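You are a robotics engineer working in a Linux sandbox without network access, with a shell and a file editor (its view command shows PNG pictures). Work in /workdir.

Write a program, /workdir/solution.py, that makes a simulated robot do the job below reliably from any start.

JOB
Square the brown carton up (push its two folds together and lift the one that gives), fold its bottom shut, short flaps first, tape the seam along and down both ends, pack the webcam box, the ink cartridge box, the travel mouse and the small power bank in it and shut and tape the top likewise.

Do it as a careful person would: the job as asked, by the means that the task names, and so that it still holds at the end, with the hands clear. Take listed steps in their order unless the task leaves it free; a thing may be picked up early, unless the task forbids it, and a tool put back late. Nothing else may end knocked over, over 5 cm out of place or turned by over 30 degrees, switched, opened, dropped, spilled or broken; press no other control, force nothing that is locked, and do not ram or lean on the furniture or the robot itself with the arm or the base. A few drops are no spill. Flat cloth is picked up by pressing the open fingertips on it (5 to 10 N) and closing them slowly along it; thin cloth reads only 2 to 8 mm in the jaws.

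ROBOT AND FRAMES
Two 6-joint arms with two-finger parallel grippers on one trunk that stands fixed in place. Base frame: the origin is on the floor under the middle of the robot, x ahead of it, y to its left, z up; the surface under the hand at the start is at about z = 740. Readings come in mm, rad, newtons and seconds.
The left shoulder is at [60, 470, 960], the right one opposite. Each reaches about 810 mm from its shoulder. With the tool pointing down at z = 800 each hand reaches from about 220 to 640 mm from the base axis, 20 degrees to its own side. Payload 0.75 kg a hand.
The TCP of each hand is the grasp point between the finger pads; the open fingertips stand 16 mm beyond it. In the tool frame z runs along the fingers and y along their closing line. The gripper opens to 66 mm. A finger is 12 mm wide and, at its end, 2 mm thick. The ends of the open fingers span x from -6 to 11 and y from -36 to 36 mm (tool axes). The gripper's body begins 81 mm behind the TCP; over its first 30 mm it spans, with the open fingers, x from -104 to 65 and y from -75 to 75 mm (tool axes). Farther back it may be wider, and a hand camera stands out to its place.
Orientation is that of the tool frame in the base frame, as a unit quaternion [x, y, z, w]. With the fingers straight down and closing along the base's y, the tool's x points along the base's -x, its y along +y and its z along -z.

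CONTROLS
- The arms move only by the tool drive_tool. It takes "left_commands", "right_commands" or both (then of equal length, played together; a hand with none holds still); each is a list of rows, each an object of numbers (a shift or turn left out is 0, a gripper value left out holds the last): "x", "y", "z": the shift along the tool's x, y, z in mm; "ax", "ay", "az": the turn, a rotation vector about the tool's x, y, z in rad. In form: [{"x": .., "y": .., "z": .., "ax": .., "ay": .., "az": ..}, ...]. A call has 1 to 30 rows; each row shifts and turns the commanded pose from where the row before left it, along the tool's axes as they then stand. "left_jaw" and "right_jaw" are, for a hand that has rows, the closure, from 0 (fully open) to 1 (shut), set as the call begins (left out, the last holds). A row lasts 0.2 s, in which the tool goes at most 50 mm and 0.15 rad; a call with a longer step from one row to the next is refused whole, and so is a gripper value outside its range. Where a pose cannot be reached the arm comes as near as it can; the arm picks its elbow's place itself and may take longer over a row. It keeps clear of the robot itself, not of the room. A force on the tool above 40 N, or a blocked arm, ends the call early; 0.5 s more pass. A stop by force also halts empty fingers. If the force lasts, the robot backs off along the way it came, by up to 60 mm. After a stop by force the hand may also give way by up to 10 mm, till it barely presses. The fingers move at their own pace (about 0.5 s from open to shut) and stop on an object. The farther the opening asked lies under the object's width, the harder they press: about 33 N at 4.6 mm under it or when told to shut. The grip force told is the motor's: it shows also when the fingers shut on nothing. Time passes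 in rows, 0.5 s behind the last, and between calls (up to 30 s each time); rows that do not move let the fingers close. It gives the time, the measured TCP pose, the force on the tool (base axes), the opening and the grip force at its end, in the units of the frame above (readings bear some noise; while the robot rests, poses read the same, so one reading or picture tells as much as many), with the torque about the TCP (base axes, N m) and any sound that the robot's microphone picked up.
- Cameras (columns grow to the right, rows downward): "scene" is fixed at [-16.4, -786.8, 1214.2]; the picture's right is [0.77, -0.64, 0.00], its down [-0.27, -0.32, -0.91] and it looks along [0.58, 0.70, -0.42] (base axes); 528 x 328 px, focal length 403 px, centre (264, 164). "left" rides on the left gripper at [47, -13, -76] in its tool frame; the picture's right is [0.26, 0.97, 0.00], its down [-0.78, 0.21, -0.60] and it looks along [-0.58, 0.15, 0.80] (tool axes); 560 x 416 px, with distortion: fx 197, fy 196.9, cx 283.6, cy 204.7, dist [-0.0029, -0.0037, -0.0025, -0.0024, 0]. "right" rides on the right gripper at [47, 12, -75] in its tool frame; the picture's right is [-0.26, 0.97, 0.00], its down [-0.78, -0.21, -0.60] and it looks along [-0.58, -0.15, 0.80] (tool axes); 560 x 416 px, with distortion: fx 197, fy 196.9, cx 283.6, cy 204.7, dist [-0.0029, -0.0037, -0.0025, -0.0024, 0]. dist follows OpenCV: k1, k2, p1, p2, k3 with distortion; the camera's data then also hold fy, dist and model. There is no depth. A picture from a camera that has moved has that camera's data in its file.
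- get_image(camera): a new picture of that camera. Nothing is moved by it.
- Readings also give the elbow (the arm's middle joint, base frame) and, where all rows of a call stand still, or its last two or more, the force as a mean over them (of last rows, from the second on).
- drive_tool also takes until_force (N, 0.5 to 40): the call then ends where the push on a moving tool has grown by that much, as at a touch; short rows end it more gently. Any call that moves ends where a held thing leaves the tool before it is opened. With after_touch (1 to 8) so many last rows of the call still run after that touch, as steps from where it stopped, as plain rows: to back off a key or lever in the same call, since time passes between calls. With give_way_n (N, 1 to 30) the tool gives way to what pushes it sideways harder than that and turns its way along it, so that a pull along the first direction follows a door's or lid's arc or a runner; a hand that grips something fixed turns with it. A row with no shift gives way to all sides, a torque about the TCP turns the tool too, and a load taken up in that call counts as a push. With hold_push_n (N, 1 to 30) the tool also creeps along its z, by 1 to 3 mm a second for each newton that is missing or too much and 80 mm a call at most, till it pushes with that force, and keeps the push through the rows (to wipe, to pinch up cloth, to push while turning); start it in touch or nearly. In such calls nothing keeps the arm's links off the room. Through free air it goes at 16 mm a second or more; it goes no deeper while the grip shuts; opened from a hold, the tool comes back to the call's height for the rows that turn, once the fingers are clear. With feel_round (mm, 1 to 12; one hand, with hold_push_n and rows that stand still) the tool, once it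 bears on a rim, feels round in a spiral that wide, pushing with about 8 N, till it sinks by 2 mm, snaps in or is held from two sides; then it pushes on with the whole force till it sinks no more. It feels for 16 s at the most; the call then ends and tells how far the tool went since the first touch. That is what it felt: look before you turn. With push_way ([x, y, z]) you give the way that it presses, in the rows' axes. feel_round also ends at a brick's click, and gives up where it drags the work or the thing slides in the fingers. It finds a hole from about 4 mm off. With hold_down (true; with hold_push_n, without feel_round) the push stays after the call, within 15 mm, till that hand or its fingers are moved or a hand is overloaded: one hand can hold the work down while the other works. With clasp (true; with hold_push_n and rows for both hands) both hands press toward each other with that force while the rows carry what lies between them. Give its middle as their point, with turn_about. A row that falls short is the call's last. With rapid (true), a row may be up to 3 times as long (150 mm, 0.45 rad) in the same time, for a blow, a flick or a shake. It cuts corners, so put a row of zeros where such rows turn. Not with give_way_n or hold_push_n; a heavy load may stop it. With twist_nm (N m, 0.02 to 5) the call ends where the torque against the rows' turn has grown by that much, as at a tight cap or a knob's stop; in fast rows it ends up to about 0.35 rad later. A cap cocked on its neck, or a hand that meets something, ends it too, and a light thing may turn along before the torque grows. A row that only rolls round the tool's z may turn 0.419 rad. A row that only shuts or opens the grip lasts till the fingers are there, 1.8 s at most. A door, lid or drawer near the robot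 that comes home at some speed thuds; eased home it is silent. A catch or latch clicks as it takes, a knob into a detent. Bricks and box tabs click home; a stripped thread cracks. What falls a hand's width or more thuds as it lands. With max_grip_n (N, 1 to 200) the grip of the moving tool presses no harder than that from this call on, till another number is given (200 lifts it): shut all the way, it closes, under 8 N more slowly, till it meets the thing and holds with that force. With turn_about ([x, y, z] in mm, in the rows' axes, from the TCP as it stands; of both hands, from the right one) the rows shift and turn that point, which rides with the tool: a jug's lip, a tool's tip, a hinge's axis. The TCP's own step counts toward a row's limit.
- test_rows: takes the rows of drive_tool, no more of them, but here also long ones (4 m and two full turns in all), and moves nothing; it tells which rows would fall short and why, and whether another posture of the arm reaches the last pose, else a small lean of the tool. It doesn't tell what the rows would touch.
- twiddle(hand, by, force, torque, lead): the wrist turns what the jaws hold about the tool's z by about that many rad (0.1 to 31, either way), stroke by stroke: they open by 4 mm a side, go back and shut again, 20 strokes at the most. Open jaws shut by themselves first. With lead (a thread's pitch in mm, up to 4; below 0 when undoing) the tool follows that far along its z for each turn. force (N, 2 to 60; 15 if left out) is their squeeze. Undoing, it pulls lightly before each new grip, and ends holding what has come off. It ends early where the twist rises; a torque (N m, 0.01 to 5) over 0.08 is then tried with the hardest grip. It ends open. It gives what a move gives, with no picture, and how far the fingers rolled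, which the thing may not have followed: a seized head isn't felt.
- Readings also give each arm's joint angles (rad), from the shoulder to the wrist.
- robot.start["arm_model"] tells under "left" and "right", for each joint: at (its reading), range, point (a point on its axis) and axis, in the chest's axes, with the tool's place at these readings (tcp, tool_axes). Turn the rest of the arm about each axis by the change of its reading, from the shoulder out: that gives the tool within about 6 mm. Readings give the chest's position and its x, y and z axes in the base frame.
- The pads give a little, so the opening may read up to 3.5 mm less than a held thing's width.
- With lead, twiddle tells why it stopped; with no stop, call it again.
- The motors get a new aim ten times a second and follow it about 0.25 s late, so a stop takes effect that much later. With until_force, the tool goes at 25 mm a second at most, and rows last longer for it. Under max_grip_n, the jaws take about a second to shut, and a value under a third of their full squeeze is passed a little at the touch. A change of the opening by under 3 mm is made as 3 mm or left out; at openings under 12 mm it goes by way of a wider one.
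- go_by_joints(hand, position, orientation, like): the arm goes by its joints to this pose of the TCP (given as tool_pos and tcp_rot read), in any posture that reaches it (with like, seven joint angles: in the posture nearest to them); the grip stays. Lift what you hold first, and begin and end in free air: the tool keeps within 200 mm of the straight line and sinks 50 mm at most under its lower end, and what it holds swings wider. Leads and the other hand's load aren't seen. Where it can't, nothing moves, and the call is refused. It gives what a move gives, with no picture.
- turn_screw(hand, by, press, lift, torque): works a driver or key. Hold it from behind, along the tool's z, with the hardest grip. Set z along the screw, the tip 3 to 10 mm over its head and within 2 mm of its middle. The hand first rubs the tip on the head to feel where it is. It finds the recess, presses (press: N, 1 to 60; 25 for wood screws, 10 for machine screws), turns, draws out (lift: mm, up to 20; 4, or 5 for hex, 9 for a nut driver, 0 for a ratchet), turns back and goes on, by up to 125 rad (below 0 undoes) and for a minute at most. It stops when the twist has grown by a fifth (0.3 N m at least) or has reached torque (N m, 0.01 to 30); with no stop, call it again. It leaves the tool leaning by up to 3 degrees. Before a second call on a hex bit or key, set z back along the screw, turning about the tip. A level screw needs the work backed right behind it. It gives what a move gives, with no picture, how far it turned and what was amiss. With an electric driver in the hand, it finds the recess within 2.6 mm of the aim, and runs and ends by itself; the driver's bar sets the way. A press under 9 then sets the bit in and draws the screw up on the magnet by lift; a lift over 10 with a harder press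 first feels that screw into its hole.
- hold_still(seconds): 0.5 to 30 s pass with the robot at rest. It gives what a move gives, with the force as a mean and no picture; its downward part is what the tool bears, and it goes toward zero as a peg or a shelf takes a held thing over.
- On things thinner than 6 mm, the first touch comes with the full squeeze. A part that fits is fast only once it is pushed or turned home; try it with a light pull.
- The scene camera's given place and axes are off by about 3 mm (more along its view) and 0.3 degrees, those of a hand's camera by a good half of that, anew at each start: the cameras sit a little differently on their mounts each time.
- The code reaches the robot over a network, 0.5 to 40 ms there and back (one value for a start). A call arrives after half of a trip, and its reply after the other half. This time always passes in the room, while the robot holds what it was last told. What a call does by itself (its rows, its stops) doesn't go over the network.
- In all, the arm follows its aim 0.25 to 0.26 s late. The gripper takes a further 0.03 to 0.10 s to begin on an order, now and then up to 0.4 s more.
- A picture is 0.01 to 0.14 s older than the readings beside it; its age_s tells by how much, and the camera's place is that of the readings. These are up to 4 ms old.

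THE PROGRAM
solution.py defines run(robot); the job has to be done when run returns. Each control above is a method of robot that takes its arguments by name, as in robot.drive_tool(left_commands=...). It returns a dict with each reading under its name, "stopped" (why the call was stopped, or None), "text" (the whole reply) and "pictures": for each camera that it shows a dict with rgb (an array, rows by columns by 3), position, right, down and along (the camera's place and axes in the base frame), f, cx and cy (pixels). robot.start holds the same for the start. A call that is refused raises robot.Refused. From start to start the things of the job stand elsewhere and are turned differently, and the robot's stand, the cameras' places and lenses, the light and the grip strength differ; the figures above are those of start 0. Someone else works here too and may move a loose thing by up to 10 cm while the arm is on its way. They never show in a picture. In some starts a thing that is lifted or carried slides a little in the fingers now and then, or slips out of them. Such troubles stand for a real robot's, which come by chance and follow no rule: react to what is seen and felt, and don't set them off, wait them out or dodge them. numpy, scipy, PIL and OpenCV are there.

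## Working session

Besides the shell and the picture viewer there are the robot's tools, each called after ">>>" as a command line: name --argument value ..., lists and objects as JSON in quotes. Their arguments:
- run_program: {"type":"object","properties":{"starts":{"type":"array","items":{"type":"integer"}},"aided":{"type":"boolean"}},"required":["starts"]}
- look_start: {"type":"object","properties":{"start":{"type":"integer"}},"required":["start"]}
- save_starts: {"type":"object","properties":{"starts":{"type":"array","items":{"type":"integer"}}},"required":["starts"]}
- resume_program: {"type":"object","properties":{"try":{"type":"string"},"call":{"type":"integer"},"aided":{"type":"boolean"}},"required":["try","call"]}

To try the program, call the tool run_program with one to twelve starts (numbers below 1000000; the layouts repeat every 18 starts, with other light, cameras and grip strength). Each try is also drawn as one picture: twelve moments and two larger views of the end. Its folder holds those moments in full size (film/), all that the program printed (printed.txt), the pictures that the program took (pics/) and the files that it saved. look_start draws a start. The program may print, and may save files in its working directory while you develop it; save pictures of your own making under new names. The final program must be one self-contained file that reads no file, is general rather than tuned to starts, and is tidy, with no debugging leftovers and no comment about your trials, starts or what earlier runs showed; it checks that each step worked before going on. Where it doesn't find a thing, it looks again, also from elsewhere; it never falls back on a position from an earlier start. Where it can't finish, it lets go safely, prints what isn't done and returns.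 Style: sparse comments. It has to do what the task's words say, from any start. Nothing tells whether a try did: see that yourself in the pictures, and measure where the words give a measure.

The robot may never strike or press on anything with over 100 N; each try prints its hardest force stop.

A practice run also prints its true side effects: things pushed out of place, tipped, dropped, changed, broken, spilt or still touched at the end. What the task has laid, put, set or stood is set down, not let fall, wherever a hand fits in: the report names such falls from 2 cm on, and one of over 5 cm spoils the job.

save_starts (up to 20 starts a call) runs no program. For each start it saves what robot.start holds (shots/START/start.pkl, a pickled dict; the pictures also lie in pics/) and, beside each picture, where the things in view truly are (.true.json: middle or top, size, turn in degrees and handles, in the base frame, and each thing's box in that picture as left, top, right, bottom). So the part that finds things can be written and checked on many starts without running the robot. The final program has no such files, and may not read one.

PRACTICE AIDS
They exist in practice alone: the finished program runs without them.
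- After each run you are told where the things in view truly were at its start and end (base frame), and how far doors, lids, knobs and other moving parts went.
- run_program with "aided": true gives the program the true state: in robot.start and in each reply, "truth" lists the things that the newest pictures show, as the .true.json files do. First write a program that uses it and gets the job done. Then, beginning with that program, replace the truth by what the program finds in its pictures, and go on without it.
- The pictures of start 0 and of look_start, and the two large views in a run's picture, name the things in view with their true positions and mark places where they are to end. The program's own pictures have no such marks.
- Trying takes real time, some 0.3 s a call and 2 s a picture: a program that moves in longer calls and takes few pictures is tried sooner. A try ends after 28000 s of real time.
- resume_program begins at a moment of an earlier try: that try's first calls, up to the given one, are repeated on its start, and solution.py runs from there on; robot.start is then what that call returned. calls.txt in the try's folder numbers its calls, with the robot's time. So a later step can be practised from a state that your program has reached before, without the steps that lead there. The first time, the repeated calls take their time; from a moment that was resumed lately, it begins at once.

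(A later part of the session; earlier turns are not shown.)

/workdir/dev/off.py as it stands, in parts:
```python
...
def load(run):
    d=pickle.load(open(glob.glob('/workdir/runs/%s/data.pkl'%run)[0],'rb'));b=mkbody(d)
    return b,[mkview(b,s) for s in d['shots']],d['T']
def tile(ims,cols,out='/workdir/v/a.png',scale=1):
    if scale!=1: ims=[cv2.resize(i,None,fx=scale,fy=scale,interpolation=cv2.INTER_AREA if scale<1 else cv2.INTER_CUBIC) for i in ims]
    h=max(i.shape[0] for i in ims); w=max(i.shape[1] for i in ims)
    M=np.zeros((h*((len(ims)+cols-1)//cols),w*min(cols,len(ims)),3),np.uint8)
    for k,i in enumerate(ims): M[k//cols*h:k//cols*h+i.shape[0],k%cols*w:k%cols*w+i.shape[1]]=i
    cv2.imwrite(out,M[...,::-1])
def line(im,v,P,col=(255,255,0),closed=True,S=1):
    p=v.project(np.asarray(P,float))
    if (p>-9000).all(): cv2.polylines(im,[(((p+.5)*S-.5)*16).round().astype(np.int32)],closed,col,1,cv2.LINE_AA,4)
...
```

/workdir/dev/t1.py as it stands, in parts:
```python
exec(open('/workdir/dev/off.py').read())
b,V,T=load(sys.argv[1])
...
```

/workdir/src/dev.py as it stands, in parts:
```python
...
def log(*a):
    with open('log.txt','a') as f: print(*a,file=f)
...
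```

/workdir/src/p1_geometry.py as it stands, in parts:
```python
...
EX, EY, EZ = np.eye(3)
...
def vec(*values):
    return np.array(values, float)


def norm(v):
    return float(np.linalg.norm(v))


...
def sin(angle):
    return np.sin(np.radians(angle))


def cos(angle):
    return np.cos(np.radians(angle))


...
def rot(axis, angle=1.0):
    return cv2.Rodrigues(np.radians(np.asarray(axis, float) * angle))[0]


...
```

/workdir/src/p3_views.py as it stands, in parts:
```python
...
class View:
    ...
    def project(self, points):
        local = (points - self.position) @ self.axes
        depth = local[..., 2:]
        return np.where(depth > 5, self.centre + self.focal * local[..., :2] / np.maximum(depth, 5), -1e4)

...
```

View /workdir/v/a.png

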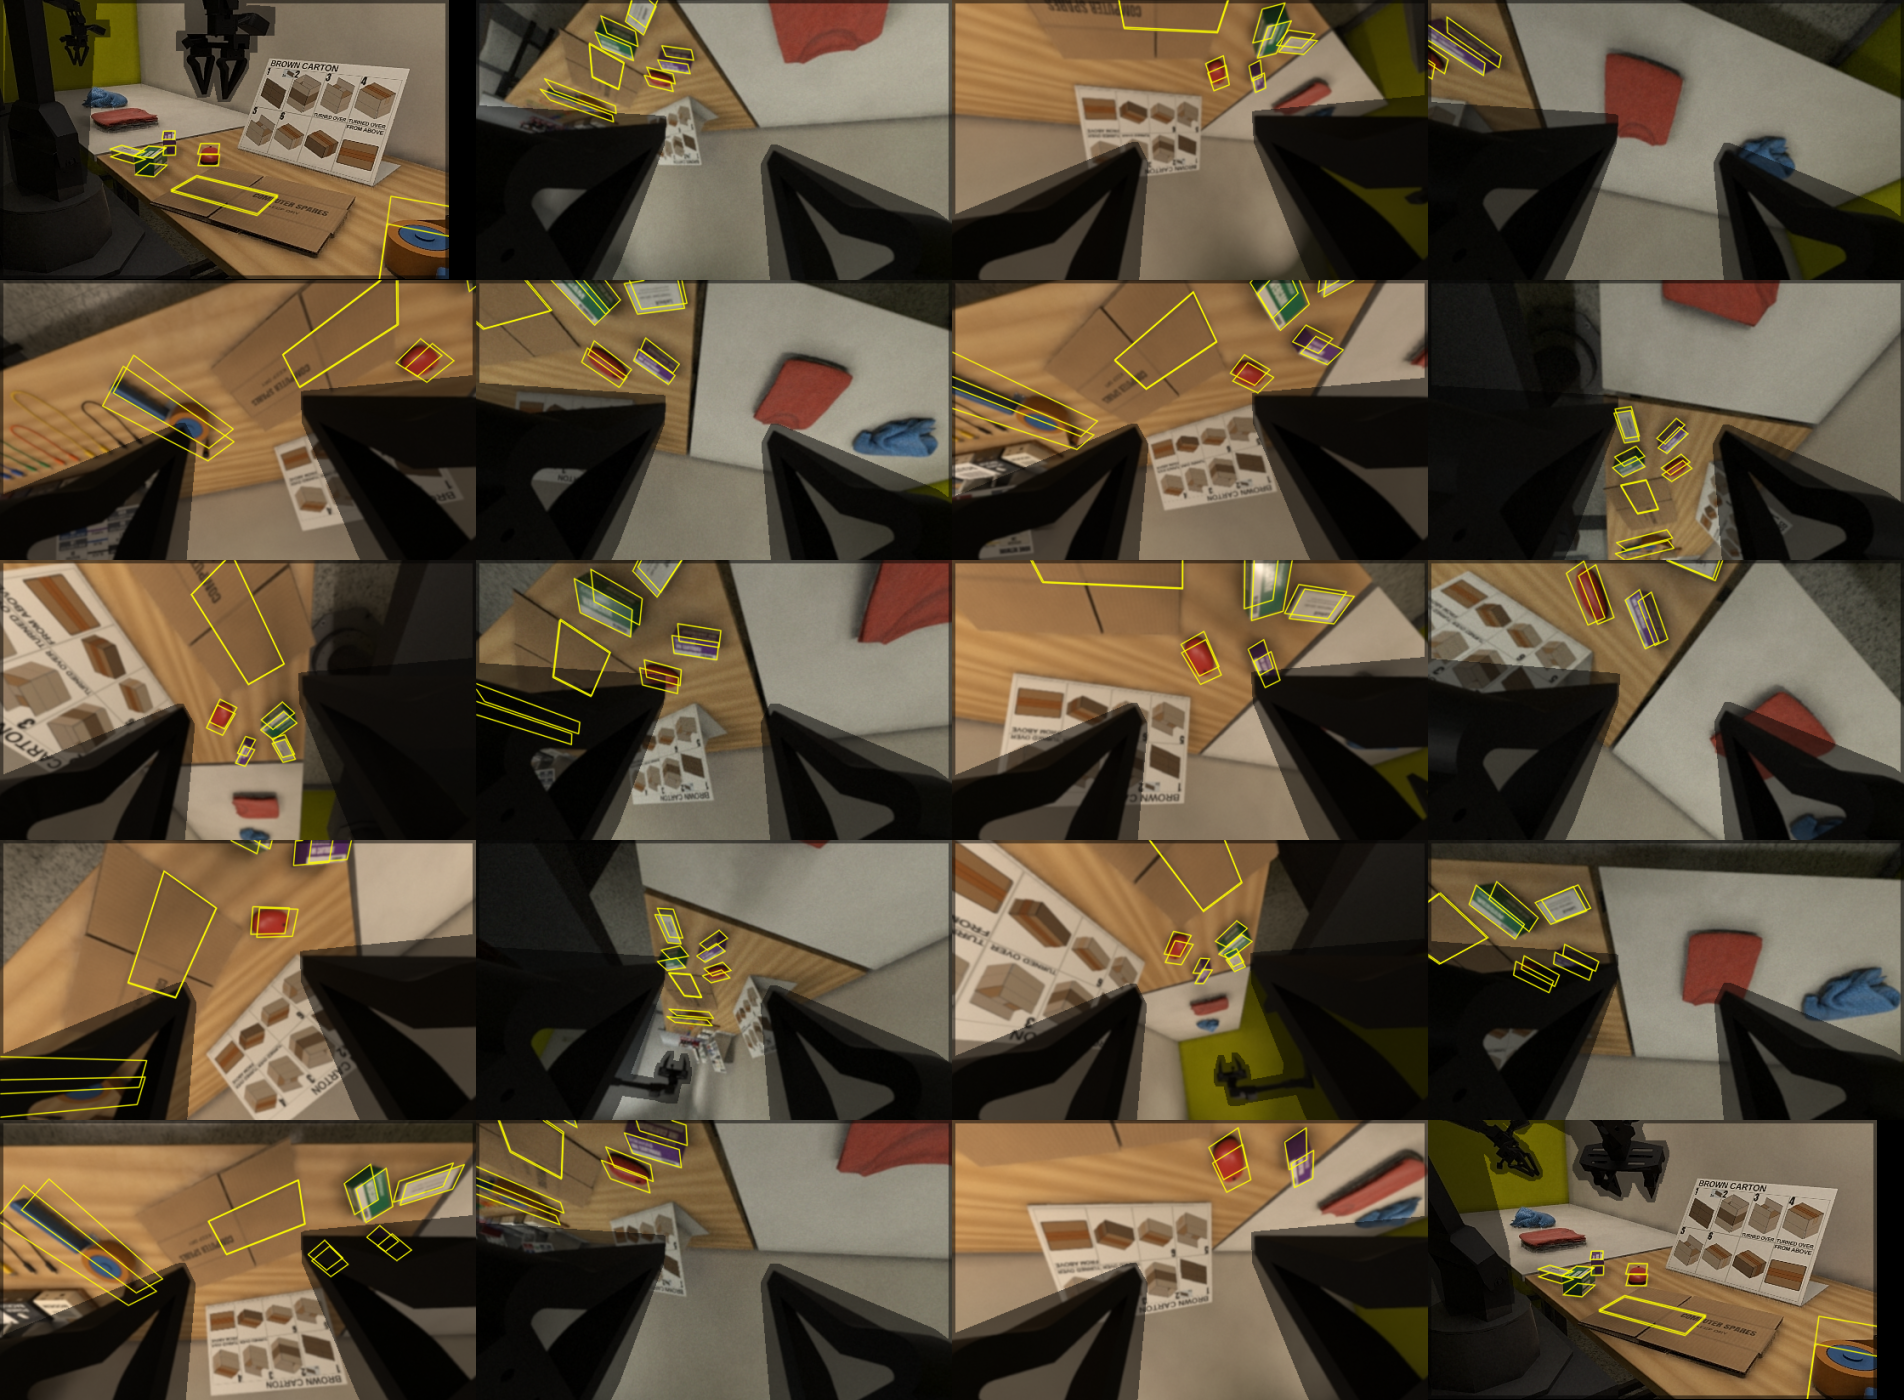

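```bash
cd /workdir; cat > dev/t2.py <<'EOF'
exec(open('/workdir/dev/off.py').read())
ims=[]
xs=np.arange(850,130,-2.);ys=np.arange(520,-800,-2.)
G=np.stack([*np.meshgrid(xs,ys,indexing='ij'),np.full((len(xs),len(ys)),742.)],-1)
for s in range(12):
    b,V,T=load('056_start%d'%s)
    L=[];W=[]
    for v in V:
        p=v.project(G).astype(np.float32)
        im=cv2.remap(v.rgb,p,None,cv2.INTER_LINEAR).astype(np.float32);ok=cv2.remap(v.clear.astype(np.uint8),p,None,cv2.INTER_NEAREST)>0
        d=G-v.position;r=np.linalg.norm(d,axis=-1);w=(-d[...,2]/r)**3*(v.focal[0]/r)**2*ok
        L.append(np.log(im+4));W.append(w)
    L=np.array(L);W=np.array(W)
    M=(L*W[...,None]).sum(0)/(W.sum(0)[...,None]+1e-9)
    for _ in range(3):
        for l,w in zip(L,W):
            if (w>0).sum()>500: l-=np.median((l-M)[w>0],axis=0)
        M=(L*W[...,None]**2).sum(0)/((W**2).sum(0)[...,None]+1e-12)
    im=np.clip((np.exp(M)-4)*1.3,0,255).astype(np.uint8)
    for x in range(200,900,100): cv2.putText(im,str(x),(0,int((850-x)/2)+3),0,.3,(255,255,0))
    for y in range(-700,600,100): cv2.putText(im,'|'+str(y),(int((520-y)/2)-1,355),0,.3,(255,255,0))
    cv2.putText(im,str(s),(30,20),0,.6,(255,255,0))
    ims.append(im)
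tile(ims,3)
EOF
time python dev/t2.py
```

```text
real	0m14.281s
user	0m13.714s
sys	0m1.378s
```

View /workdir/v/a.png

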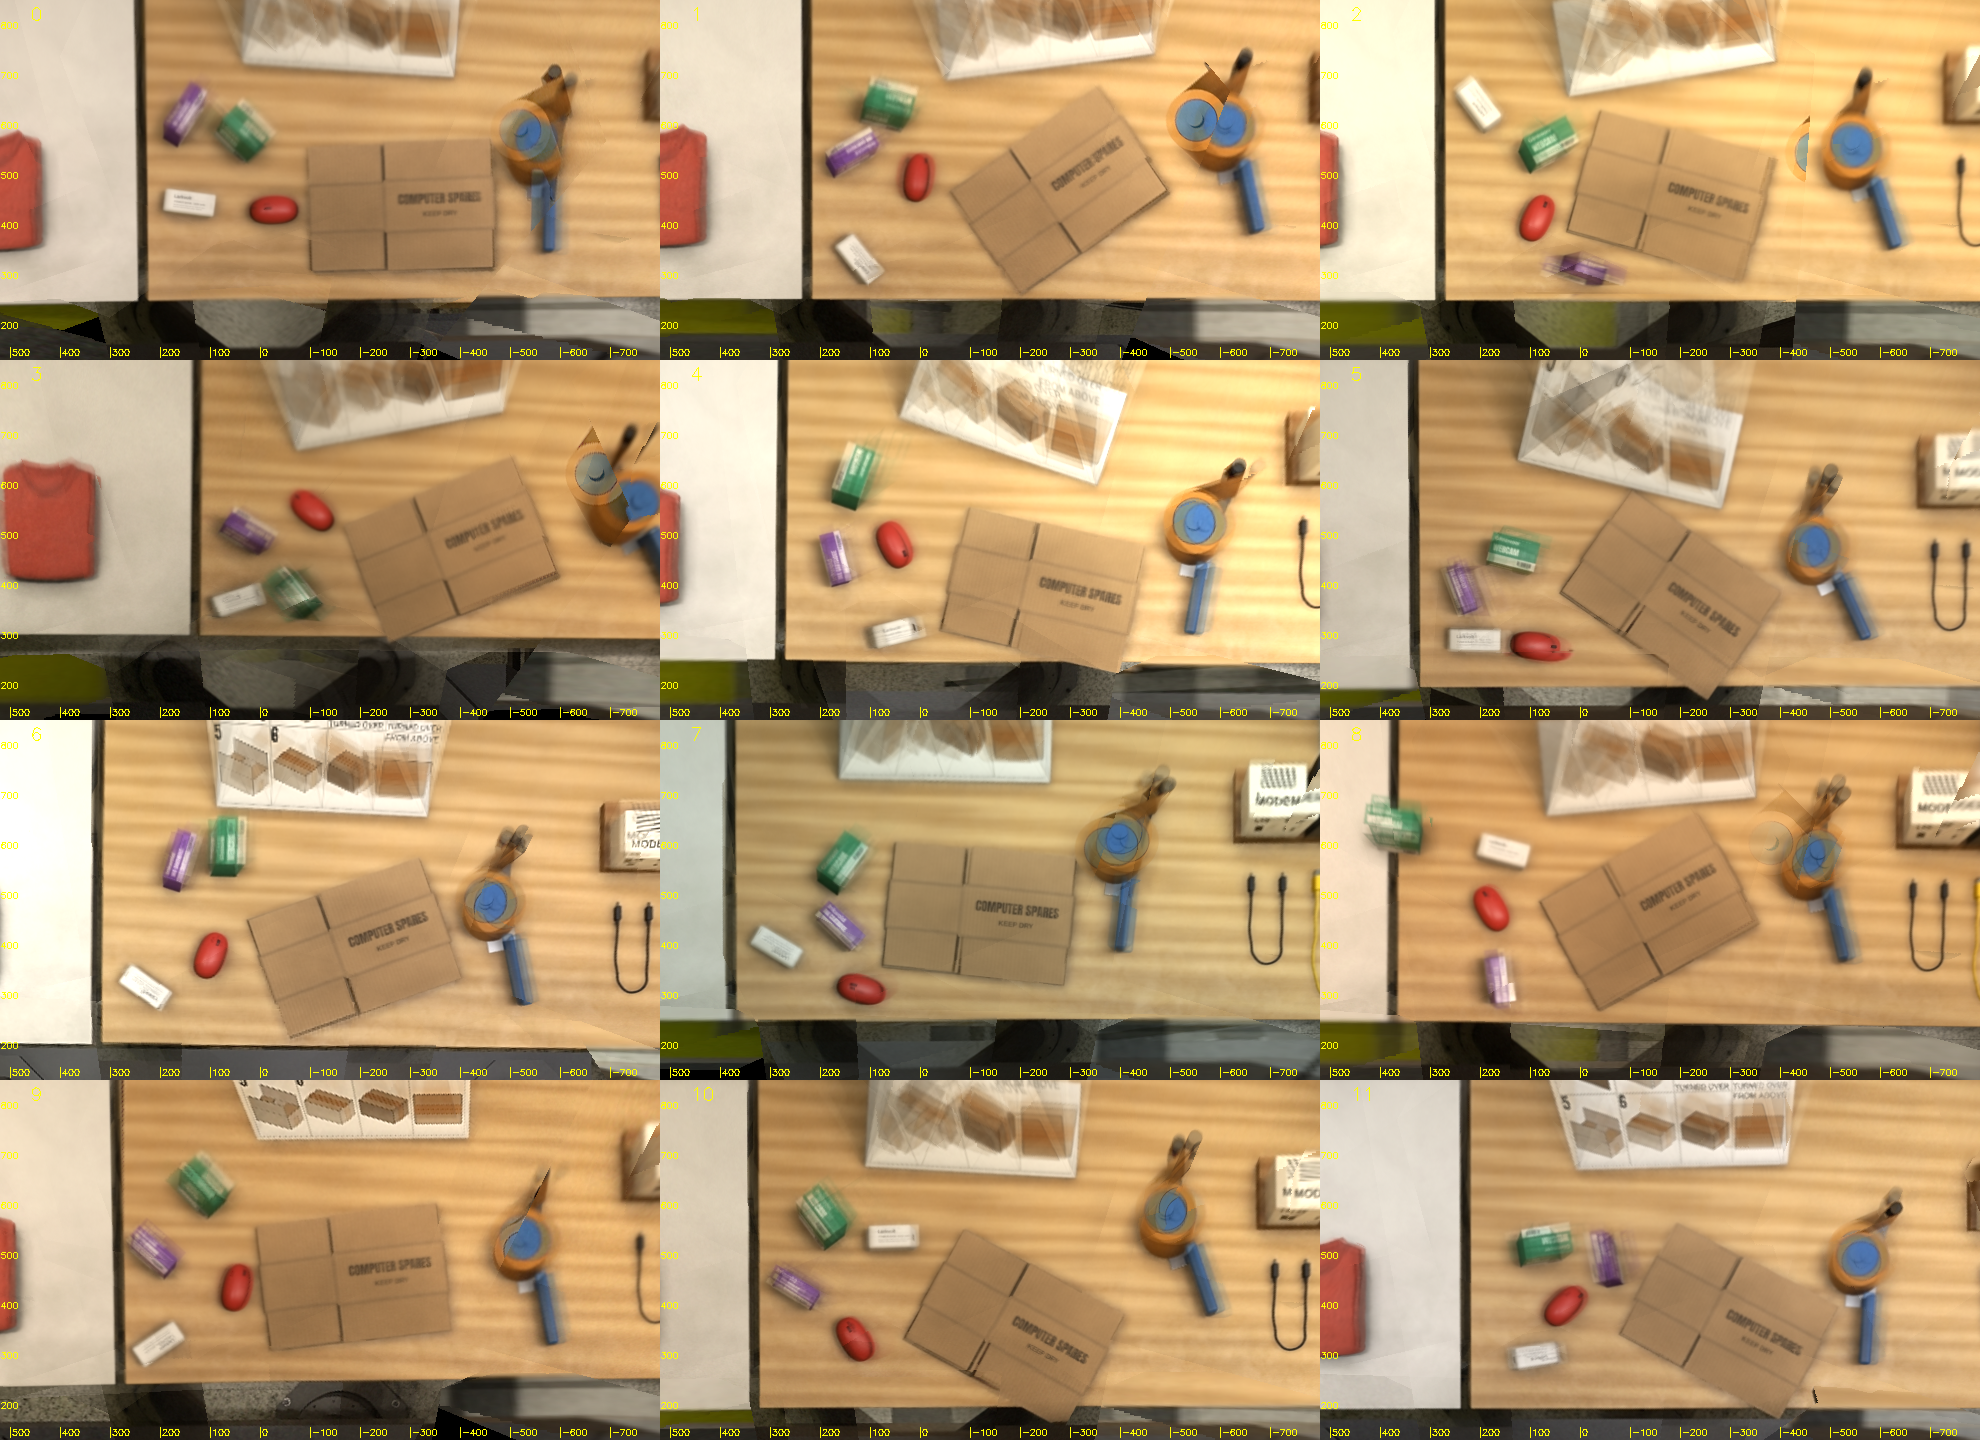

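```bash
cd /workdir
cat > dev/t3.py <<'EOF'
exec(open('/workdir/dev/off.py').read())
np.set_printoptions(precision=0)
for s in (0,3,6,7,8):
    b,V,T=load('056_start%d'%s)
    c=T['brown carton'];R=rot(EZ,c['yaw']);C=vec(*c['centre'])
    card=C+vec(*product(np.arange(-100,30,8),np.arange(-110,110,8),[6]))@R.T
    wood=vec(*product(np.arange(320,660,8),np.arange(-420,-120,8),[740]));loc=(wood-C)@R;wood=wood[(np.abs(loc[:,1])>145)&(wood[:,0]<640)]
    print('start',s)
    for cam in('scene','left','right'):
        o=[]
        for v in V:
            if v.camera!=cam: continue
            r=[]
            for P in(wood,card):
                p=v.project(P).round().astype(int);ok=(p>0).all(1)&(p<v.rgb.shape[1::-1]).all(1);p=p[ok];p=p[v.clear[p[:,1],p[:,0]]]
                r.append(np.median(v.rgb[p[:,1],p[:,0]],0) if len(p)>20 else None)
            if r[0] is not None and r[1] is not None: o.append('%s%s'%(r[0].astype(int),r[1].astype(int)))
        print('  ',cam,' '.join(o[:5]))
EOF
python dev/t3.py
```

```text
start 0
   scene [139 108  70][101  79  54] [142 111  71][110  85  59]
   left [170 130  84][134 101  68] [155 118  74][127  96  64] [172 131  85][121  91  60] [151 115  74][119  90  60] [157 120  76][126  95  64]
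   right [160 125  83][129 101  70] [166 131  86][133 104  73] [174 137  91][139 108  76] [162 129  86][115  90  62] [169 133  90][119  93  65]
start 3
   scene [146 109  65][110  81  52] [146 109  66][118  87  56]
   left [152 120  76][121  96  65] [143 113  71][118  93  63] [139 111  70][105  84  56] [138 111  73][103  81  54] [138 110  70][108  86  58]
   right [153 112  66][130  94  60] [144 103  59][127  92  58] [153 112  66][128  93  59] [168 124  74][126  92  58] [170 125  75][140 102  65]
start 6
   scene [187 153 106][137 110  78]
   left [183 148  99][143 113  80] [201 162 110][163 131  91] [195 158 107][139 110  77] [181 144  97][134 105  74] [182 147 100][153 122  86]
   right [182 141  91][150 115  78] [184 143  93][152 117  79] [188 147  97][135 103  69] [191 149  98][142 108  73] [179 139  92][128  97  65]
start 7
   scene [162 132  82][132 107  73] [162 132  82][133 107  73]
   left [161 137  89][128 109  77] [151 132  89][116  99  69] [145 123  80][122 104  73] [150 129  83][115  98  69] [158 138  92][111  94  66]
   right [159 130  92][129 106  73] [174 144  94][137 112  78] [158 129  89][125 102  70] [169 140 101][131 108  74] [166 135  96][121  99  69]
start 8
   scene [160 120  73][116  87  57] [142 106  65][127  95  63]
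   left [182 135  84][151 109  71] [170 127  81][136  99  63] [170 127  81][140 102  65] [172 127  80][141 102  66] [146 108  68][123  89  57]
   right [167 130  82][145 110  71] [157 123  79][131  99  64] [164 128  84][136 103  66] [158 125  83][121  91  58] [164 127  79][142 108  70]
```

>>> run_program --starts '[12,13,14,15,16,17]' --aided true

```text
start 12: the program ran to its end; ended at 30 s after 29 calls; force stops 0; side effects: none; picture: runs/057_start12/film.png
truly, at the start (base frame, mm): brown carton middle [378.0, -85.0, 742.0], turned -90.0 degrees; webcam box middle [570.0, 50.0, 765.0], turned 130.0 degrees; brown carton inside top [333.0, -85.0, 818.0], turned -90.0 degrees; ink cartridge box middle [380.0, 220.0, 764.0], turned 66.0 degrees; travel mouse middle [430.0, 61.0, 756.0], turned 87.0 degrees; small power bank middle [529.0, 251.0, 751.0], turned -70.0 degrees; brown carton left bottom flap middle [293.0, -50.0, 748.0], turned to 0.0 degrees (shut 90.0, open 0.0); brown carton front bottom flap middle [289.0, -85.0, 742.0], turned to 0.0 degrees (shut 90.0, open 0.0); brown carton left wall middle [378.0, -50.0, 748.0], turned to 2.0 degrees (shut 90.0, open 0.0); brown carton back bottom flap middle [289.0, -235.0, 751.0], turned to 0.0 degrees (shut 90.0, open 0.0); brown carton back wall middle [378.0, -235.0, 751.0], turned to 178.0 degrees (shut 90.0, open 0.0); brown carton left top flap middle [463.0, -50.0, 748.0], turned to 0.0 degrees (shut 90.0, open 0.0); brown carton front top flap middle [467.0, -85.0, 742.0], turned to 0.0 degrees (shut 90.0, open 0.0); brown carton back top flap middle [467.0, -235.0, 751.0], turned to 0.0 degrees (shut 90.0, open 0.0); blue tape gun middle [412.0, -486.0, 769.0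], turned 10.0 degrees
truly, at the end (base frame, mm): webcam box middle [570.0, 50.0, 765.0], turned 130.0 degrees; brown carton inside top [333.0, -85.0, 818.0], turned -90.0 degrees; ink cartridge box middle [380.0, 220.0, 764.0], turned 66.0 degrees; travel mouse middle [430.0, 61.0, 756.0], turned 87.0 degrees; small power bank middle [529.0, 251.0, 751.0], turned -70.0 degrees; brown carton back wall middle [378.0, -235.0, 751.0], turned to 178.0 degrees (shut 90.0, open 0.0); brown carton back top flap middle [467.0, -235.0, 751.0], turned to 0.0 degrees (shut 90.0, open 0.0); brown carton back bottom flap middle [289.0, -235.0, 751.0], turned to 0.0 degrees (shut 90.0, open 0.0); blue tape gun middle [412.0, -486.0, 769.0], turned 10.0 degrees; brown carton front top flap middle [467.0, -85.0, 742.0], turned to 0.0 degrees (shut 90.0, open 0.0); brown carton front bottom flap middle [289.0, -85.0, 742.0], turned to 0.0 degrees (shut 90.0, open 0.0); brown carton left wall middle [378.0, -50.0, 748.0], turned to 2.0 degrees (shut 90.0, open 0.0); brown carton left top flap middle [463.0, -50.0, 748.0], turned to 0.0 degrees (shut 90.0, open 0.0); brown carton left bottom flap middle [293.0, -50.0, 748.0], turned to 0.0 degrees (shut 90.0, open 0.0); folded red t-shirt middle [420.0, 620.0, 771.0], turned -89.0 degrees; leaflet middle [777.0, -160.0, 873.0], turned -90.0 degrees
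truly, parts that move: brown carton left bottom flap turns from 90 (shut) to 0 (open) degrees: 0 at the start, 0 to 0 on the way, 0 at the end; brown carton front bottom flap turns from 90 (shut) to 0 (open) degrees: 0 at the start, 0 to 0 on the way, 0 at the end; brown carton left wall turns from 90 (shut) to 0 (open) degrees: 2 at the start, 2 to 2 on the way, 2 at the end; brown carton back bottom flap turns from 90 (shut) to 0 (open) degrees: 0 at the start, 0 to 0 on the way, 0 at the end; brown carton back wall turns from 90 (shut) to 0 (open) degrees: 178 at the start, 178 to 178 on the way, 178 at the end; brown carton left top flap turns from 90 (shut) to 0 (open) degrees: 0 at the start, 0 to 0 on the way, 0 at the end; brown carton front top flap turns from 90 (shut) to 0 (open) degrees: 0 at the start, 0 to 0 on the way, 0 at the end; brown carton back top flap turns from 90 (shut) to 0 (open) degrees: 0 at the start, 0 to 0 on the way, 0 at the end

start 13: the program ran to its end; ended at 30 s after 29 calls; force stops 0; side effects: none; picture: runs/057_start13/film.png
truly, at the start (base frame, mm): brown carton middle [501.0, -37.0, 742.0], turned -84.0 degrees; webcam box middle [617.0, 174.0, 765.0], turned -30.0 degrees; brown carton inside top [457.0, -42.0, 818.0], turned -84.0 degrees; ink cartridge box middle [528.0, 272.0, 764.0], turned 177.0 degrees; travel mouse middle [496.0, 129.0, 756.0], turned 72.0 degrees; small power bank middle [341.0, 312.0, 751.0], turned 120.0 degrees; brown carton front bottom flap middle [413.0, -47.0, 742.0], turned to 0.0 degrees (shut 90.0, open 0.0); brown carton left bottom flap middle [413.0, -12.0, 748.0], turned to 0.0 degrees (shut 90.0, open 0.0); brown carton back bottom flap middle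 [429.0, -196.0, 751.0], turned to 0.0 degrees (shut 90.0, open 0.0); brown carton left wall middle [497.0, -2.0, 748.0], turned to 2.0 degrees (shut 90.0, open 0.0); brown carton right bottom flap middle [437.0, -231.0, 744.0], turned to -0.0 degrees (shut 90.0, open 0.0); brown carton back wall middle [518.0, -186.0, 751.0], turned to 178.0 degrees (shut 90.0, open 0.0); brown carton left top flap middle [581.0, 7.0, 748.0], turned to 0.0 degrees (shut 90.0, open 0.0); brown carton front top flap middle [589.0, -27.0, 742.0], turned to 0.0 degrees (shut 90.0, open 0.0); brown carton back top flap middle [606.0, -176.0, 751.0], turned to 0.0 degrees (shut 90.0, open 0.0); brown carton right top flap middle [606.0, -212.0, 744.0], turned to -0.0 degrees (shut 90.0, open 0.0)
truly, at the end (base frame, mm): brown carton middle [501.0, -37.0, 742.0], turned -84.0 degrees; webcam box middle [617.0, 174.0, 765.0], turned -30.0 degrees; brown carton inside top [457.0, -42.0, 818.0], turned -84.0 degrees; ink cartridge box middle [528.0, 272.0, 764.0], turned 177.0 degrees; travel mouse middle [496.0, 129.0, 756.0], turned 72.0 degrees; small power bank middle [341.0, 312.0, 751.0], turned 120.0 degrees; brown carton right bottom flap middle [437.0, -231.0, 744.0], turned to -0.0 degrees (shut 90.0, open 0.0); brown carton back bottom flap middle [429.0, -196.0, 751.0], turned to 0.0 degrees (shut 90.0, open 0.0); blue tape gun middle [462.0, -436.0, 769.0], turned 10.0 degrees; brown carton right wall middle [522.0, -221.0, 744.0], turned to 2.0 degrees (shut 90.0, open 0.0); brown carton back wall middle [518.0, -186.0, 751.0], turned to 178.0 degrees (shut 90.0, open 0.0); brown carton right top flap middle [606.0, -212.0, 744.0], turned to -0.0 degrees (shut 90.0, open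 0.0); brown carton back top flap middle [606.0, -176.0, 751.0], turned to 0.0 degrees (shut 90.0, open 0.0); brown carton front bottom flap middle [413.0, -47.0, 742.0], turned to 0.0 degrees (shut 90.0, open 0.0); brown carton left bottom flap middle [413.0, -12.0, 748.0], turned to 0.0 degrees (shut 90.0, open 0.0); brown carton left wall middle [497.0, -2.0, 748.0], turned to 2.0 degrees (shut 90.0, open 0.0)
truly, parts that move: brown carton front bottom flap turns from 90 (shut) to 0 (open) degrees: 0 at the start, 0 to 0 on the way, 0 at the end; brown carton left bottom flap turns from 90 (shut) to 0 (open) degrees: 0 at the start, 0 to 0 on the way, 0 at the end; brown carton back bottom flap turns from 90 (shut) to 0 (open) degrees: 0 at the start, 0 to 0 on the way, 0 at the end; brown carton left wall turns from 90 (shut) to 0 (open) degrees: 2 at the start, 2 to 2 on the way, 2 at the end; brown carton right bottom flap turns from 90 (shut) to 0 (open) degrees: -0 at the start, -0 to -0 on the way, -0 at the end; brown carton back wall turns from 90 (shut) to 0 (open) degrees: 178 at the start, 178 to 178 on the way, 178 at the end; brown carton left top flap turns from 90 (shut) to 0 (open) degrees: 0 at the start, 0 to 0 on the way, 0 at the end; brown carton front top flap turns from 90 (shut) to 0 (open) degrees: 0 at the start, 0 to 0 on the way, 0 at the end

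start 14: the program ran to its end; ended at 29 s after 29 calls; force stops 0; side effects: none; picture: runs/057_start14/film.png
truly, at the start (base frame, mm): brown carton middle [303.0, -128.0, 742.0], turned -91.0 degrees; webcam box middle [599.0, 17.0, 765.0], turned 41.0 degrees; brown carton inside top [259.0, -127.0, 818.0], turned -91.0 degrees; ink cartridge box middle [499.0, 142.0, 764.0], turned 29.0 degrees; travel mouse middle [437.0, 48.0, 756.0], turned -103.0 degrees; small power bank middle [273.0, 110.0, 751.0], turned -91.0 degrees; brown carton left wall middle [304.0, -93.0, 748.0], turned to 2.0 degrees (shut 90.0, open 0.0); brown carton left top flap middle [389.0, -94.0, 748.0], turned to 0.0 degrees (shut 90.0, open 0.0); brown carton left bottom flap middle [219.0, -91.0, 748.0], turned to 0.0 degrees (shut 90.0, open 0.0); brown carton back top flap middle [389.0, -279.0, 751.0], turned to 0.0 degrees (shut 90.0, open 0.0); brown carton back wall middle [300.0, -277.0, 751.0], turned to 178.0 degrees (shut 90.0, open 0.0); brown carton front top flap middle [392.0, -129.0, 742.0], turned to 0.0 degrees (shut 90.0, open 0.0); brown carton front bottom flap middle [215.0, -126.0, 742.0], turned to 0.0 degrees (shut 90.0, open 0.0); brown carton back bottom flap middle [212.0, -276.0, 751.0], turned to 0.0 degrees (shut 90.0, open 0.0); blue tape gun middle [432.0, -560.0, 769.0], turned 34.0 degrees
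truly, at the end (base frame, mm): webcam box middle [599.0, 17.0, 765.0], turned 41.0 degrees; brown carton inside top [259.0, -127.0, 818.0], turned -91.0 degrees; ink cartridge box middle [499.0, 142.0, 764.0], turned 29.0 degrees; travel mouse middle [437.0, 48.0, 756.0], turned -103.0 degrees; small power bank middle [273.0, 110.0, 751.0], turned -91.0 degrees; brown carton back top flap middle [389.0, -279.0, 751.0], turned to 0.0 degrees (shut 90.0, open 0.0); brown carton back wall middle [300.0, -277.0, 751.0], turned to 178.0 degrees (shut 90.0, open 0.0); brown carton back bottom flap middle [212.0, -276.0, 751.0], turned to 0.0 degrees (shut 90.0, open 0.0); brown carton front top flap middle [392.0, -129.0, 742.0], turned to 0.0 degrees (shut 90.0, open 0.0); blue tape gun middle [432.0, -560.0, 769.0], turned 34.0 degrees; brown carton left top flap middle [389.0, -94.0, 748.0], turned to 0.0 degrees (shut 90.0, open 0.0); brown carton left wall middle [304.0, -93.0, 748.0], turned to 2.0 degrees (shut 90.0, open 0.0); folded red t-shirt middle [420.0, 520.0, 771.0], turned -89.0 degrees; folded cream t-shirt middle [423.0, 525.0, 750.0], turned -91.0 degrees; brown carton front bottom flap middle [215.0, -126.0, 742.0], turned to 0.0 degrees (shut 90.0, open 0.0); brown carton left bottom flap middle [219.0, -91.0, 748.0], turned to 0.0 degrees (shut 90.0, open 0.0)
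truly, parts that move: brown carton left wall turns from 90 (shut) to 0 (open) degrees: 2 at the start, 2 to 2 on the way, 2 at the end; brown carton left top flap turns from 90 (shut) to 0 (open) degrees: 0 at the start, 0 to 0 on the way, 0 at the end; brown carton left bottom flap turns from 90 (shut) to 0 (open) degrees: 0 at the start, 0 to 0 on the way, 0 at the end; brown carton back top flap turns from 90 (shut) to 0 (open) degrees: 0 at the start, 0 to 0 on the way, 0 at the end; brown carton back wall turns from 90 (shut) to 0 (open) degrees: 178 at the start, 178 to 178 on the way, 178 at the end; brown carton front top flap turns from 90 (shut) to 0 (open) degrees: 0 at the start, 0 to 0 on the way, 0 at the end; brown carton front bottom flap turns from 90 (shut) to 0 (open) degrees: 0 at the start, 0 to 0 on the way, 0 at the end; brown carton back bottom flap turns from 90 (shut) to 0 (open) degrees: 0 at the start, 0 to 0 on the way, 0 at the end

start 15: the program ran to its end; ended at 31 s after 29 calls; force stops 0; side effects: none; picture: runs/057_start15/film.png
truly, at the start (base frame, mm): brown carton middle [346.0, -28.0, 742.0], turned -85.0 degrees; webcam box middle [334.0, 293.0, 765.0], turned -170.0 degrees; brown carton inside top [301.0, -32.0, 818.0], turned -85.0 degrees; ink cartridge box middle [662.0, 168.0, 764.0], turned 14.0 degrees; travel mouse middle [507.0, 159.0, 756.0], turned -113.0 degrees; small power bank middle [324.0, 163.0, 751.0], turned 112.0 degrees; brown carton front bottom flap middle [257.0, -35.0, 742.0], turned to 0.0 degrees (shut 90.0, open 0.0); brown carton left bottom flap middle [258.0, 0.0, 748.0], turned to 0.0 degrees (shut 90.0, open 0.0); brown carton left wall middle [343.0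, 7.0, 748.0], turned to 2.0 degrees (shut 90.0, open 0.0); brown carton back bottom flap middle [269.0, -185.0, 751.0], turned to 0.0 degrees (shut 90.0, open 0.0); brown carton back wall middle [358.0, -178.0, 751.0], turned to 178.0 degrees (shut 90.0, open 0.0); brown carton left top flap middle [428.0, 13.0, 748.0], turned to 0.0 degrees (shut 90.0, open 0.0); brown carton front top flap middle [434.0, -21.0, 742.0], turned to 0.0 degrees (shut 90.0, open 0.0); brown carton back top flap middle [446.0, -171.0, 751.0], turned to 0.0 degrees (shut 90.0, open 0.0); leaflet middle [710.0, -127.0, 873.0], turned -102.0 degrees
truly, at the end (base frame, mm): webcam box middle [334.0, 293.0, 765.0], turned -170.0 degrees; brown carton inside top [301.0, -32.0, 818.0], turned -85.0 degrees; ink cartridge box middle [662.0, 168.0, 764.0], turned 14.0 degrees; travel mouse middle [507.0, 159.0, 756.0], turned -113.0 degrees; small power bank middle [324.0, 163.0, 751.0], turned 112.0 degrees; brown carton back wall middle [358.0, -178.0, 751.0], turned to 178.0 degrees (shut 90.0, open 0.0); brown carton back top flap middle [446.0, -171.0, 751.0], turned to 0.0 degrees (shut 90.0, open 0.0); blue tape gun middle [472.0, -475.0, 769.0], turned 18.0 degrees; brown carton back bottom flap middle [269.0, -185.0, 751.0], turned to 0.0 degrees (shut 90.0, open 0.0); brown carton left top flap middle [428.0, 13.0, 748.0], turned to 0.0 degrees (shut 90.0, open 0.0); brown carton left wall middle [343.0, 7.0, 748.0], turned to 2.0 degrees (shut 90.0, open 0.0); brown carton front top flap middle [434.0, -21.0, 742.0], turned to 0.0 degrees (shut 90.0, open 0.0); brown carton left bottom flap middle [258.0, 0.0, 748.0], turned to 0.0 degrees (shut 90.0, open 0.0); leaflet middle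 [710.0, -127.0, 873.0], turned -102.0 degrees; brown carton front bottom flap middle [257.0, -35.0, 742.0], turned to 0.0 degrees (shut 90.0, open 0.0)
truly, parts that move: brown carton front bottom flap turns from 90 (shut) to 0 (open) degrees: 0 at the start, 0 to 0 on the way, 0 at the end; brown carton left bottom flap turns from 90 (shut) to 0 (open) degrees: 0 at the start, 0 to 0 on the way, 0 at the end; brown carton left wall turns from 90 (shut) to 0 (open) degrees: 2 at the start, 2 to 2 on the way, 2 at the end; brown carton back bottom flap turns from 90 (shut) to 0 (open) degrees: 0 at the start, 0 to 0 on the way, 0 at the end; brown carton back wall turns from 90 (shut) to 0 (open) degrees: 178 at the start, 178 to 178 on the way, 178 at the end; brown carton left top flap turns from 90 (shut) to 0 (open) degrees: 0 at the start, 0 to 0 on the way, 0 at the end; brown carton front top flap turns from 90 (shut) to 0 (open) degrees: 0 at the start, 0 to 0 on the way, 0 at the end; brown carton back top flap turns from 90 (shut) to 0 (open) degrees: 0 at the start, 0 to 0 on the way, 0 at the end

start 16: the program ran to its end; ended at 30 s after 29 calls; force stops 0; side effects: none; picture: runs/057_start16/film.png
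truly, at the start (base frame, mm): brown carton middle [424.0, -103.0, 742.0], turned -104.0 degrees; webcam box middle [565.0, 74.0, 765.0], turned 14.0 degrees; brown carton inside top [381.0, -92.0, 818.0], turned -104.0 degrees; ink cartridge box middle [429.0, 208.0, 764.0], turned 50.0 degrees; travel mouse middle [450.0, 101.0, 756.0], turned -88.0 degrees; small power bank middle [301.0, 150.0, 751.0], turned -82.0 degrees; brown carton back wall middle [387.0, -248.0, 751.0], turned to 178.0 degrees (shut 90.0, open 0.0); brown carton back bottom flap middle [301.0, -227.0, 751.0], turned to 0.0 degrees (shut 90.0, open 0.0); brown carton right bottom flap middle [296.0, -262.0, 744.0], turned to -0.0 degrees (shut 90.0, open 0.0); brown carton front bottom flap middle [338.0, -81.0, 742.0], turned to 0.0 degrees (shut 90.0, open 0.0); brown carton back top flap middle [474.0, -270.0, 751.0], turned to 0.0 degrees (shut 90.0, open 0.0); brown carton left wall middle [432.0, -69.0, 748.0], turned to 2.0 degrees (shut 90.0, open 0.0); brown carton left bottom flap middle [350.0, -48.0, 748.0], turned to 0.0 degrees (shut 90.0, open 0.0); brown carton front top flap middle [510.0, -125.0, 742.0], turned to 0.0 degrees (shut 90.0, open 0.0); brown carton left top flap middle [515.0, -90.0, 748.0], turned to 0.0 degrees (shut 90.0, open 0.0); leaflet middle [773.0, -326.0, 873.0], turned -93.0 degrees
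truly, at the end (base frame, mm): brown carton middle [424.0, -103.0, 742.0], turned -104.0 degrees; webcam box middle [565.0, 74.0, 765.0], turned 14.0 degrees; brown carton inside top [381.0, -92.0, 818.0], turned -104.0 degrees; ink cartridge box middle [429.0, 208.0, 764.0], turned 50.0 degrees; travel mouse middle [450.0, 101.0, 756.0], turned -88.0 degrees; small power bank middle [301.0, 150.0, 751.0], turned -82.0 degrees; brown carton back wall middle [387.0, -248.0, 751.0], turned to 178.0 degrees (shut 90.0, open 0.0); brown carton back top flap middle [474.0, -270.0, 751.0], turned to 0.0 degrees (shut 90.0, open 0.0); brown carton back bottom flap middle [301.0, -227.0, 751.0], turned to 0.0 degrees (shut 90.0, open 0.0); brown carton right bottom flap middle [296.0, -262.0, 744.0], turned to -0.0 degrees (shut 90.0, open 0.0); brown carton front top flap middle [510.0, -125.0, 742.0], turned to 0.0 degrees (shut 90.0, open 0.0); brown carton left wall middle [432.0, -69.0, 748.0], turned to 2.0 degrees (shut 90.0, open 0.0); brown carton front bottom flap middle [338.0, -81.0, 742.0], turned to 0.0 degrees (shut 90.0, open 0.0); brown carton left top flap middle [515.0, -90.0, 748.0], turned to 0.0 degrees (shut 90.0, open 0.0); blue tape gun middle [451.0, -561.0, 769.0], turned -7.0 degrees; brown carton left bottom flap middle [350.0, -48.0, 748.0], turned to 0.0 degrees (shut 90.0, open 0.0)
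truly, parts that move: brown carton back wall turns from 90 (shut) to 0 (open) degrees: 178 at the start, 178 to 178 on the way, 178 at the end; brown carton back bottom flap turns from 90 (shut) to 0 (open) degrees: 0 at the start, 0 to 0 on the way, 0 at the end; brown carton right bottom flap turns from 90 (shut) to 0 (open) degrees: -0 at the start, -0 to -0 on the way, -0 at the end; brown carton front bottom flap turns from 90 (shut) to 0 (open) degrees: 0 at the start, 0 to 0 on the way, 0 at the end; brown carton back top flap turns from 90 (shut) to 0 (open) degrees: 0 at the start, 0 to 0 on the way, 0 at the end; brown carton left wall turns from 90 (shut) to 0 (open) degrees: 2 at the start, 2 to 2 on the way, 2 at the end; brown carton left bottom flap turns from 90 (shut) to 0 (open) degrees: 0 at the start, 0 to 0 on the way, 0 at the end; brown carton front top flap turns from 90 (shut) to 0 (open) degrees: 0 at the start, 0 to 0 on the way, 0 at the end

start 17: the program ran to its end; ended at 30 s after 29 calls; force stops 0; side effects: none; picture: runs/057_start17/film.png
truly, at the start (base frame, mm): brown carton middle [430.0, -156.0, 742.0], turned -78.0 degrees; webcam box middle [330.0, 61.0, 765.0], turned -174.0 degrees; brown carton inside top [386.0, -165.0, 818.0], turned -78.0 degrees; ink cartridge box middle [507.0, 255.0, 764.0], turned 125.0 degrees; travel mouse middle [452.0, 78.0, 756.0], turned -115.0 degrees; small power bank middle [588.0, 127.0, 751.0], turned 7.0 degrees; brown carton left wall middle [422.0, -122.0, 748.0], turned to 2.0 degrees (shut 90.0, open 0.0); brown carton left bottom flap middle [339.0, -139.0, 748.0], turned to 0.0 degrees (shut 90.0, open 0.0); brown carton back bottom flap middle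 [374.0, -321.0, 751.0], turned to 0.0 degrees (shut 90.0, open 0.0); brown carton front bottom flap middle [343.0, -175.0, 742.0], turned to 0.0 degrees (shut 90.0, open 0.0); brown carton back wall middle [461.0, -303.0, 751.0], turned to 178.0 degrees (shut 90.0, open 0.0); brown carton left top flap middle [505.0, -104.0, 748.0], turned to 0.0 degrees (shut 90.0, open 0.0); brown carton right bottom flap middle [385.0, -355.0, 744.0], turned to -0.0 degrees (shut 90.0, open 0.0); brown carton right wall middle [468.0, -337.0, 744.0], turned to 2.0 degrees (shut 90.0, open 0.0); brown carton front top flap middle [517.0, -138.0, 742.0], turned to 0.0 degrees (shut 90.0, open 0.0); brown carton back top flap middle [548.0, -284.0, 751.0], turned to 0.0 degrees (shut 90.0, open 0.0)
truly, at the end (base frame, mm): brown carton middle [430.0, -156.0, 742.0], turned -78.0 degrees; webcam box middle [330.0, 61.0, 765.0], turned -174.0 degrees; brown carton inside top [386.0, -165.0, 818.0], turned -78.0 degrees; ink cartridge box middle [507.0, 255.0, 764.0], turned 125.0 degrees; travel mouse middle [452.0, 78.0, 756.0], turned -115.0 degrees; small power bank middle [588.0, 127.0, 751.0], turned 7.0 degrees; brown carton back bottom flap middle [374.0, -321.0, 751.0], turned to 0.0 degrees (shut 90.0, open 0.0); brown carton back wall middle [461.0, -303.0, 751.0], turned to 178.0 degrees (shut 90.0, open 0.0); brown carton right bottom flap middle [385.0, -355.0, 744.0], turned to -0.0 degrees (shut 90.0, open 0.0); brown carton right wall middle [468.0, -337.0, 744.0], turned to 2.0 degrees (shut 90.0, open 0.0); brown carton back top flap middle [548.0, -284.0, 751.0], turned to 0.0 degrees (shut 90.0, open 0.0); brown carton front bottom flap middle [343.0, -175.0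, 742.0], turned to 0.0 degrees (shut 90.0, open 0.0); brown carton right top flap middle [551.0, -319.0, 744.0], turned to -0.0 degrees (shut 90.0, open 0.0); brown carton left bottom flap middle [339.0, -139.0, 748.0], turned to 0.0 degrees (shut 90.0, open 0.0); brown carton left wall middle [422.0, -122.0, 748.0], turned to 2.0 degrees (shut 90.0, open 0.0); brown carton front top flap middle [517.0, -138.0, 742.0], turned to 0.0 degrees (shut 90.0, open 0.0)
truly, parts that move: brown carton left wall turns from 90 (shut) to 0 (open) degrees: 2 at the start, 2 to 2 on the way, 2 at the end; brown carton left bottom flap turns from 90 (shut) to 0 (open) degrees: 0 at the start, 0 to 0 on the way, 0 at the end; brown carton back bottom flap turns from 90 (shut) to 0 (open) degrees: 0 at the start, 0 to 0 on the way, 0 at the end; brown carton front bottom flap turns from 90 (shut) to 0 (open) degrees: 0 at the start, 0 to 0 on the way, 0 at the end; brown carton back wall turns from 90 (shut) to 0 (open) degrees: 178 at the start, 178 to 178 on the way, 178 at the end; brown carton left top flap turns from 90 (shut) to 0 (open) degrees: 0 at the start, 0 to 0 on the way, 0 at the end; brown carton right bottom flap turns from 90 (shut) to 0 (open) degrees: -0 at the start, -0 to -0 on the way, -0 at the end; brown carton right wall turns from 90 (shut) to 0 (open) degrees: 2 at the start, 2 to 2 on the way, 2 at the end
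```

```bash
cd /workdir; cat > dev/t4.py <<'EOF'
exec(open('/workdir/dev/off.py').read())
ims=[]
for s in (0,7):
    b,V,T=load('056_start%d'%s)
    g=T['blue tape gun'];R=rot(EZ,g['yaw']);H=vec(*g['handles'][0])
    L=[]
    for v in V:
        p=v.project(H+R@vec((-60,0,0),(250,-30,0),(130,80,0)).T.T[0:3].T@np.eye(3) if 0 else H+vec((-60,0,0),(250,-30,0),(130,80,0))@R.T).round().astype(int)
        if (p>0).all() and (p<v.rgb.shape[1::-1]).all() and v.clear[p[:,1],p[:,0]].all(): L.append((np.ptp(p,axis=0).sum(),v,p))
    L.sort(key=lambda a:-a[0])
    for _,v,p in L[:3]:
        S=4;im=cv2.resize(v.rgb,None,fx=S,fy=S,interpolation=cv2.INTER_CUBIC)
        def circ(u,vv,r,w): line(im,v,H+vec(*[(u+r*cos(a),vv+r*sin(a),w) for a in range(0,360,15)])@R.T,S=S)
        for w in(-24,24): circ(130,28,52,w)
        for w in(-27,27): circ(236.5,-33,12,w)
        for w in(-15,15): line(im,v,H+vec((-55,-9.5,w),(75,-9.5,w),(75,9.5,w),(-55,9.5,w))@R.T,S=S)
        c=(p.mean(0)*S).astype(int);x0=max(0,c[0]-330);y0=max(0,c[1]-260)
        ims.append(np.clip(im[y0:y0+520,x0:x0+660]*1.4,0,255).astype(np.uint8))
tile(ims,3)
EOF
python dev/t4.py
```

```text
(no output)
```

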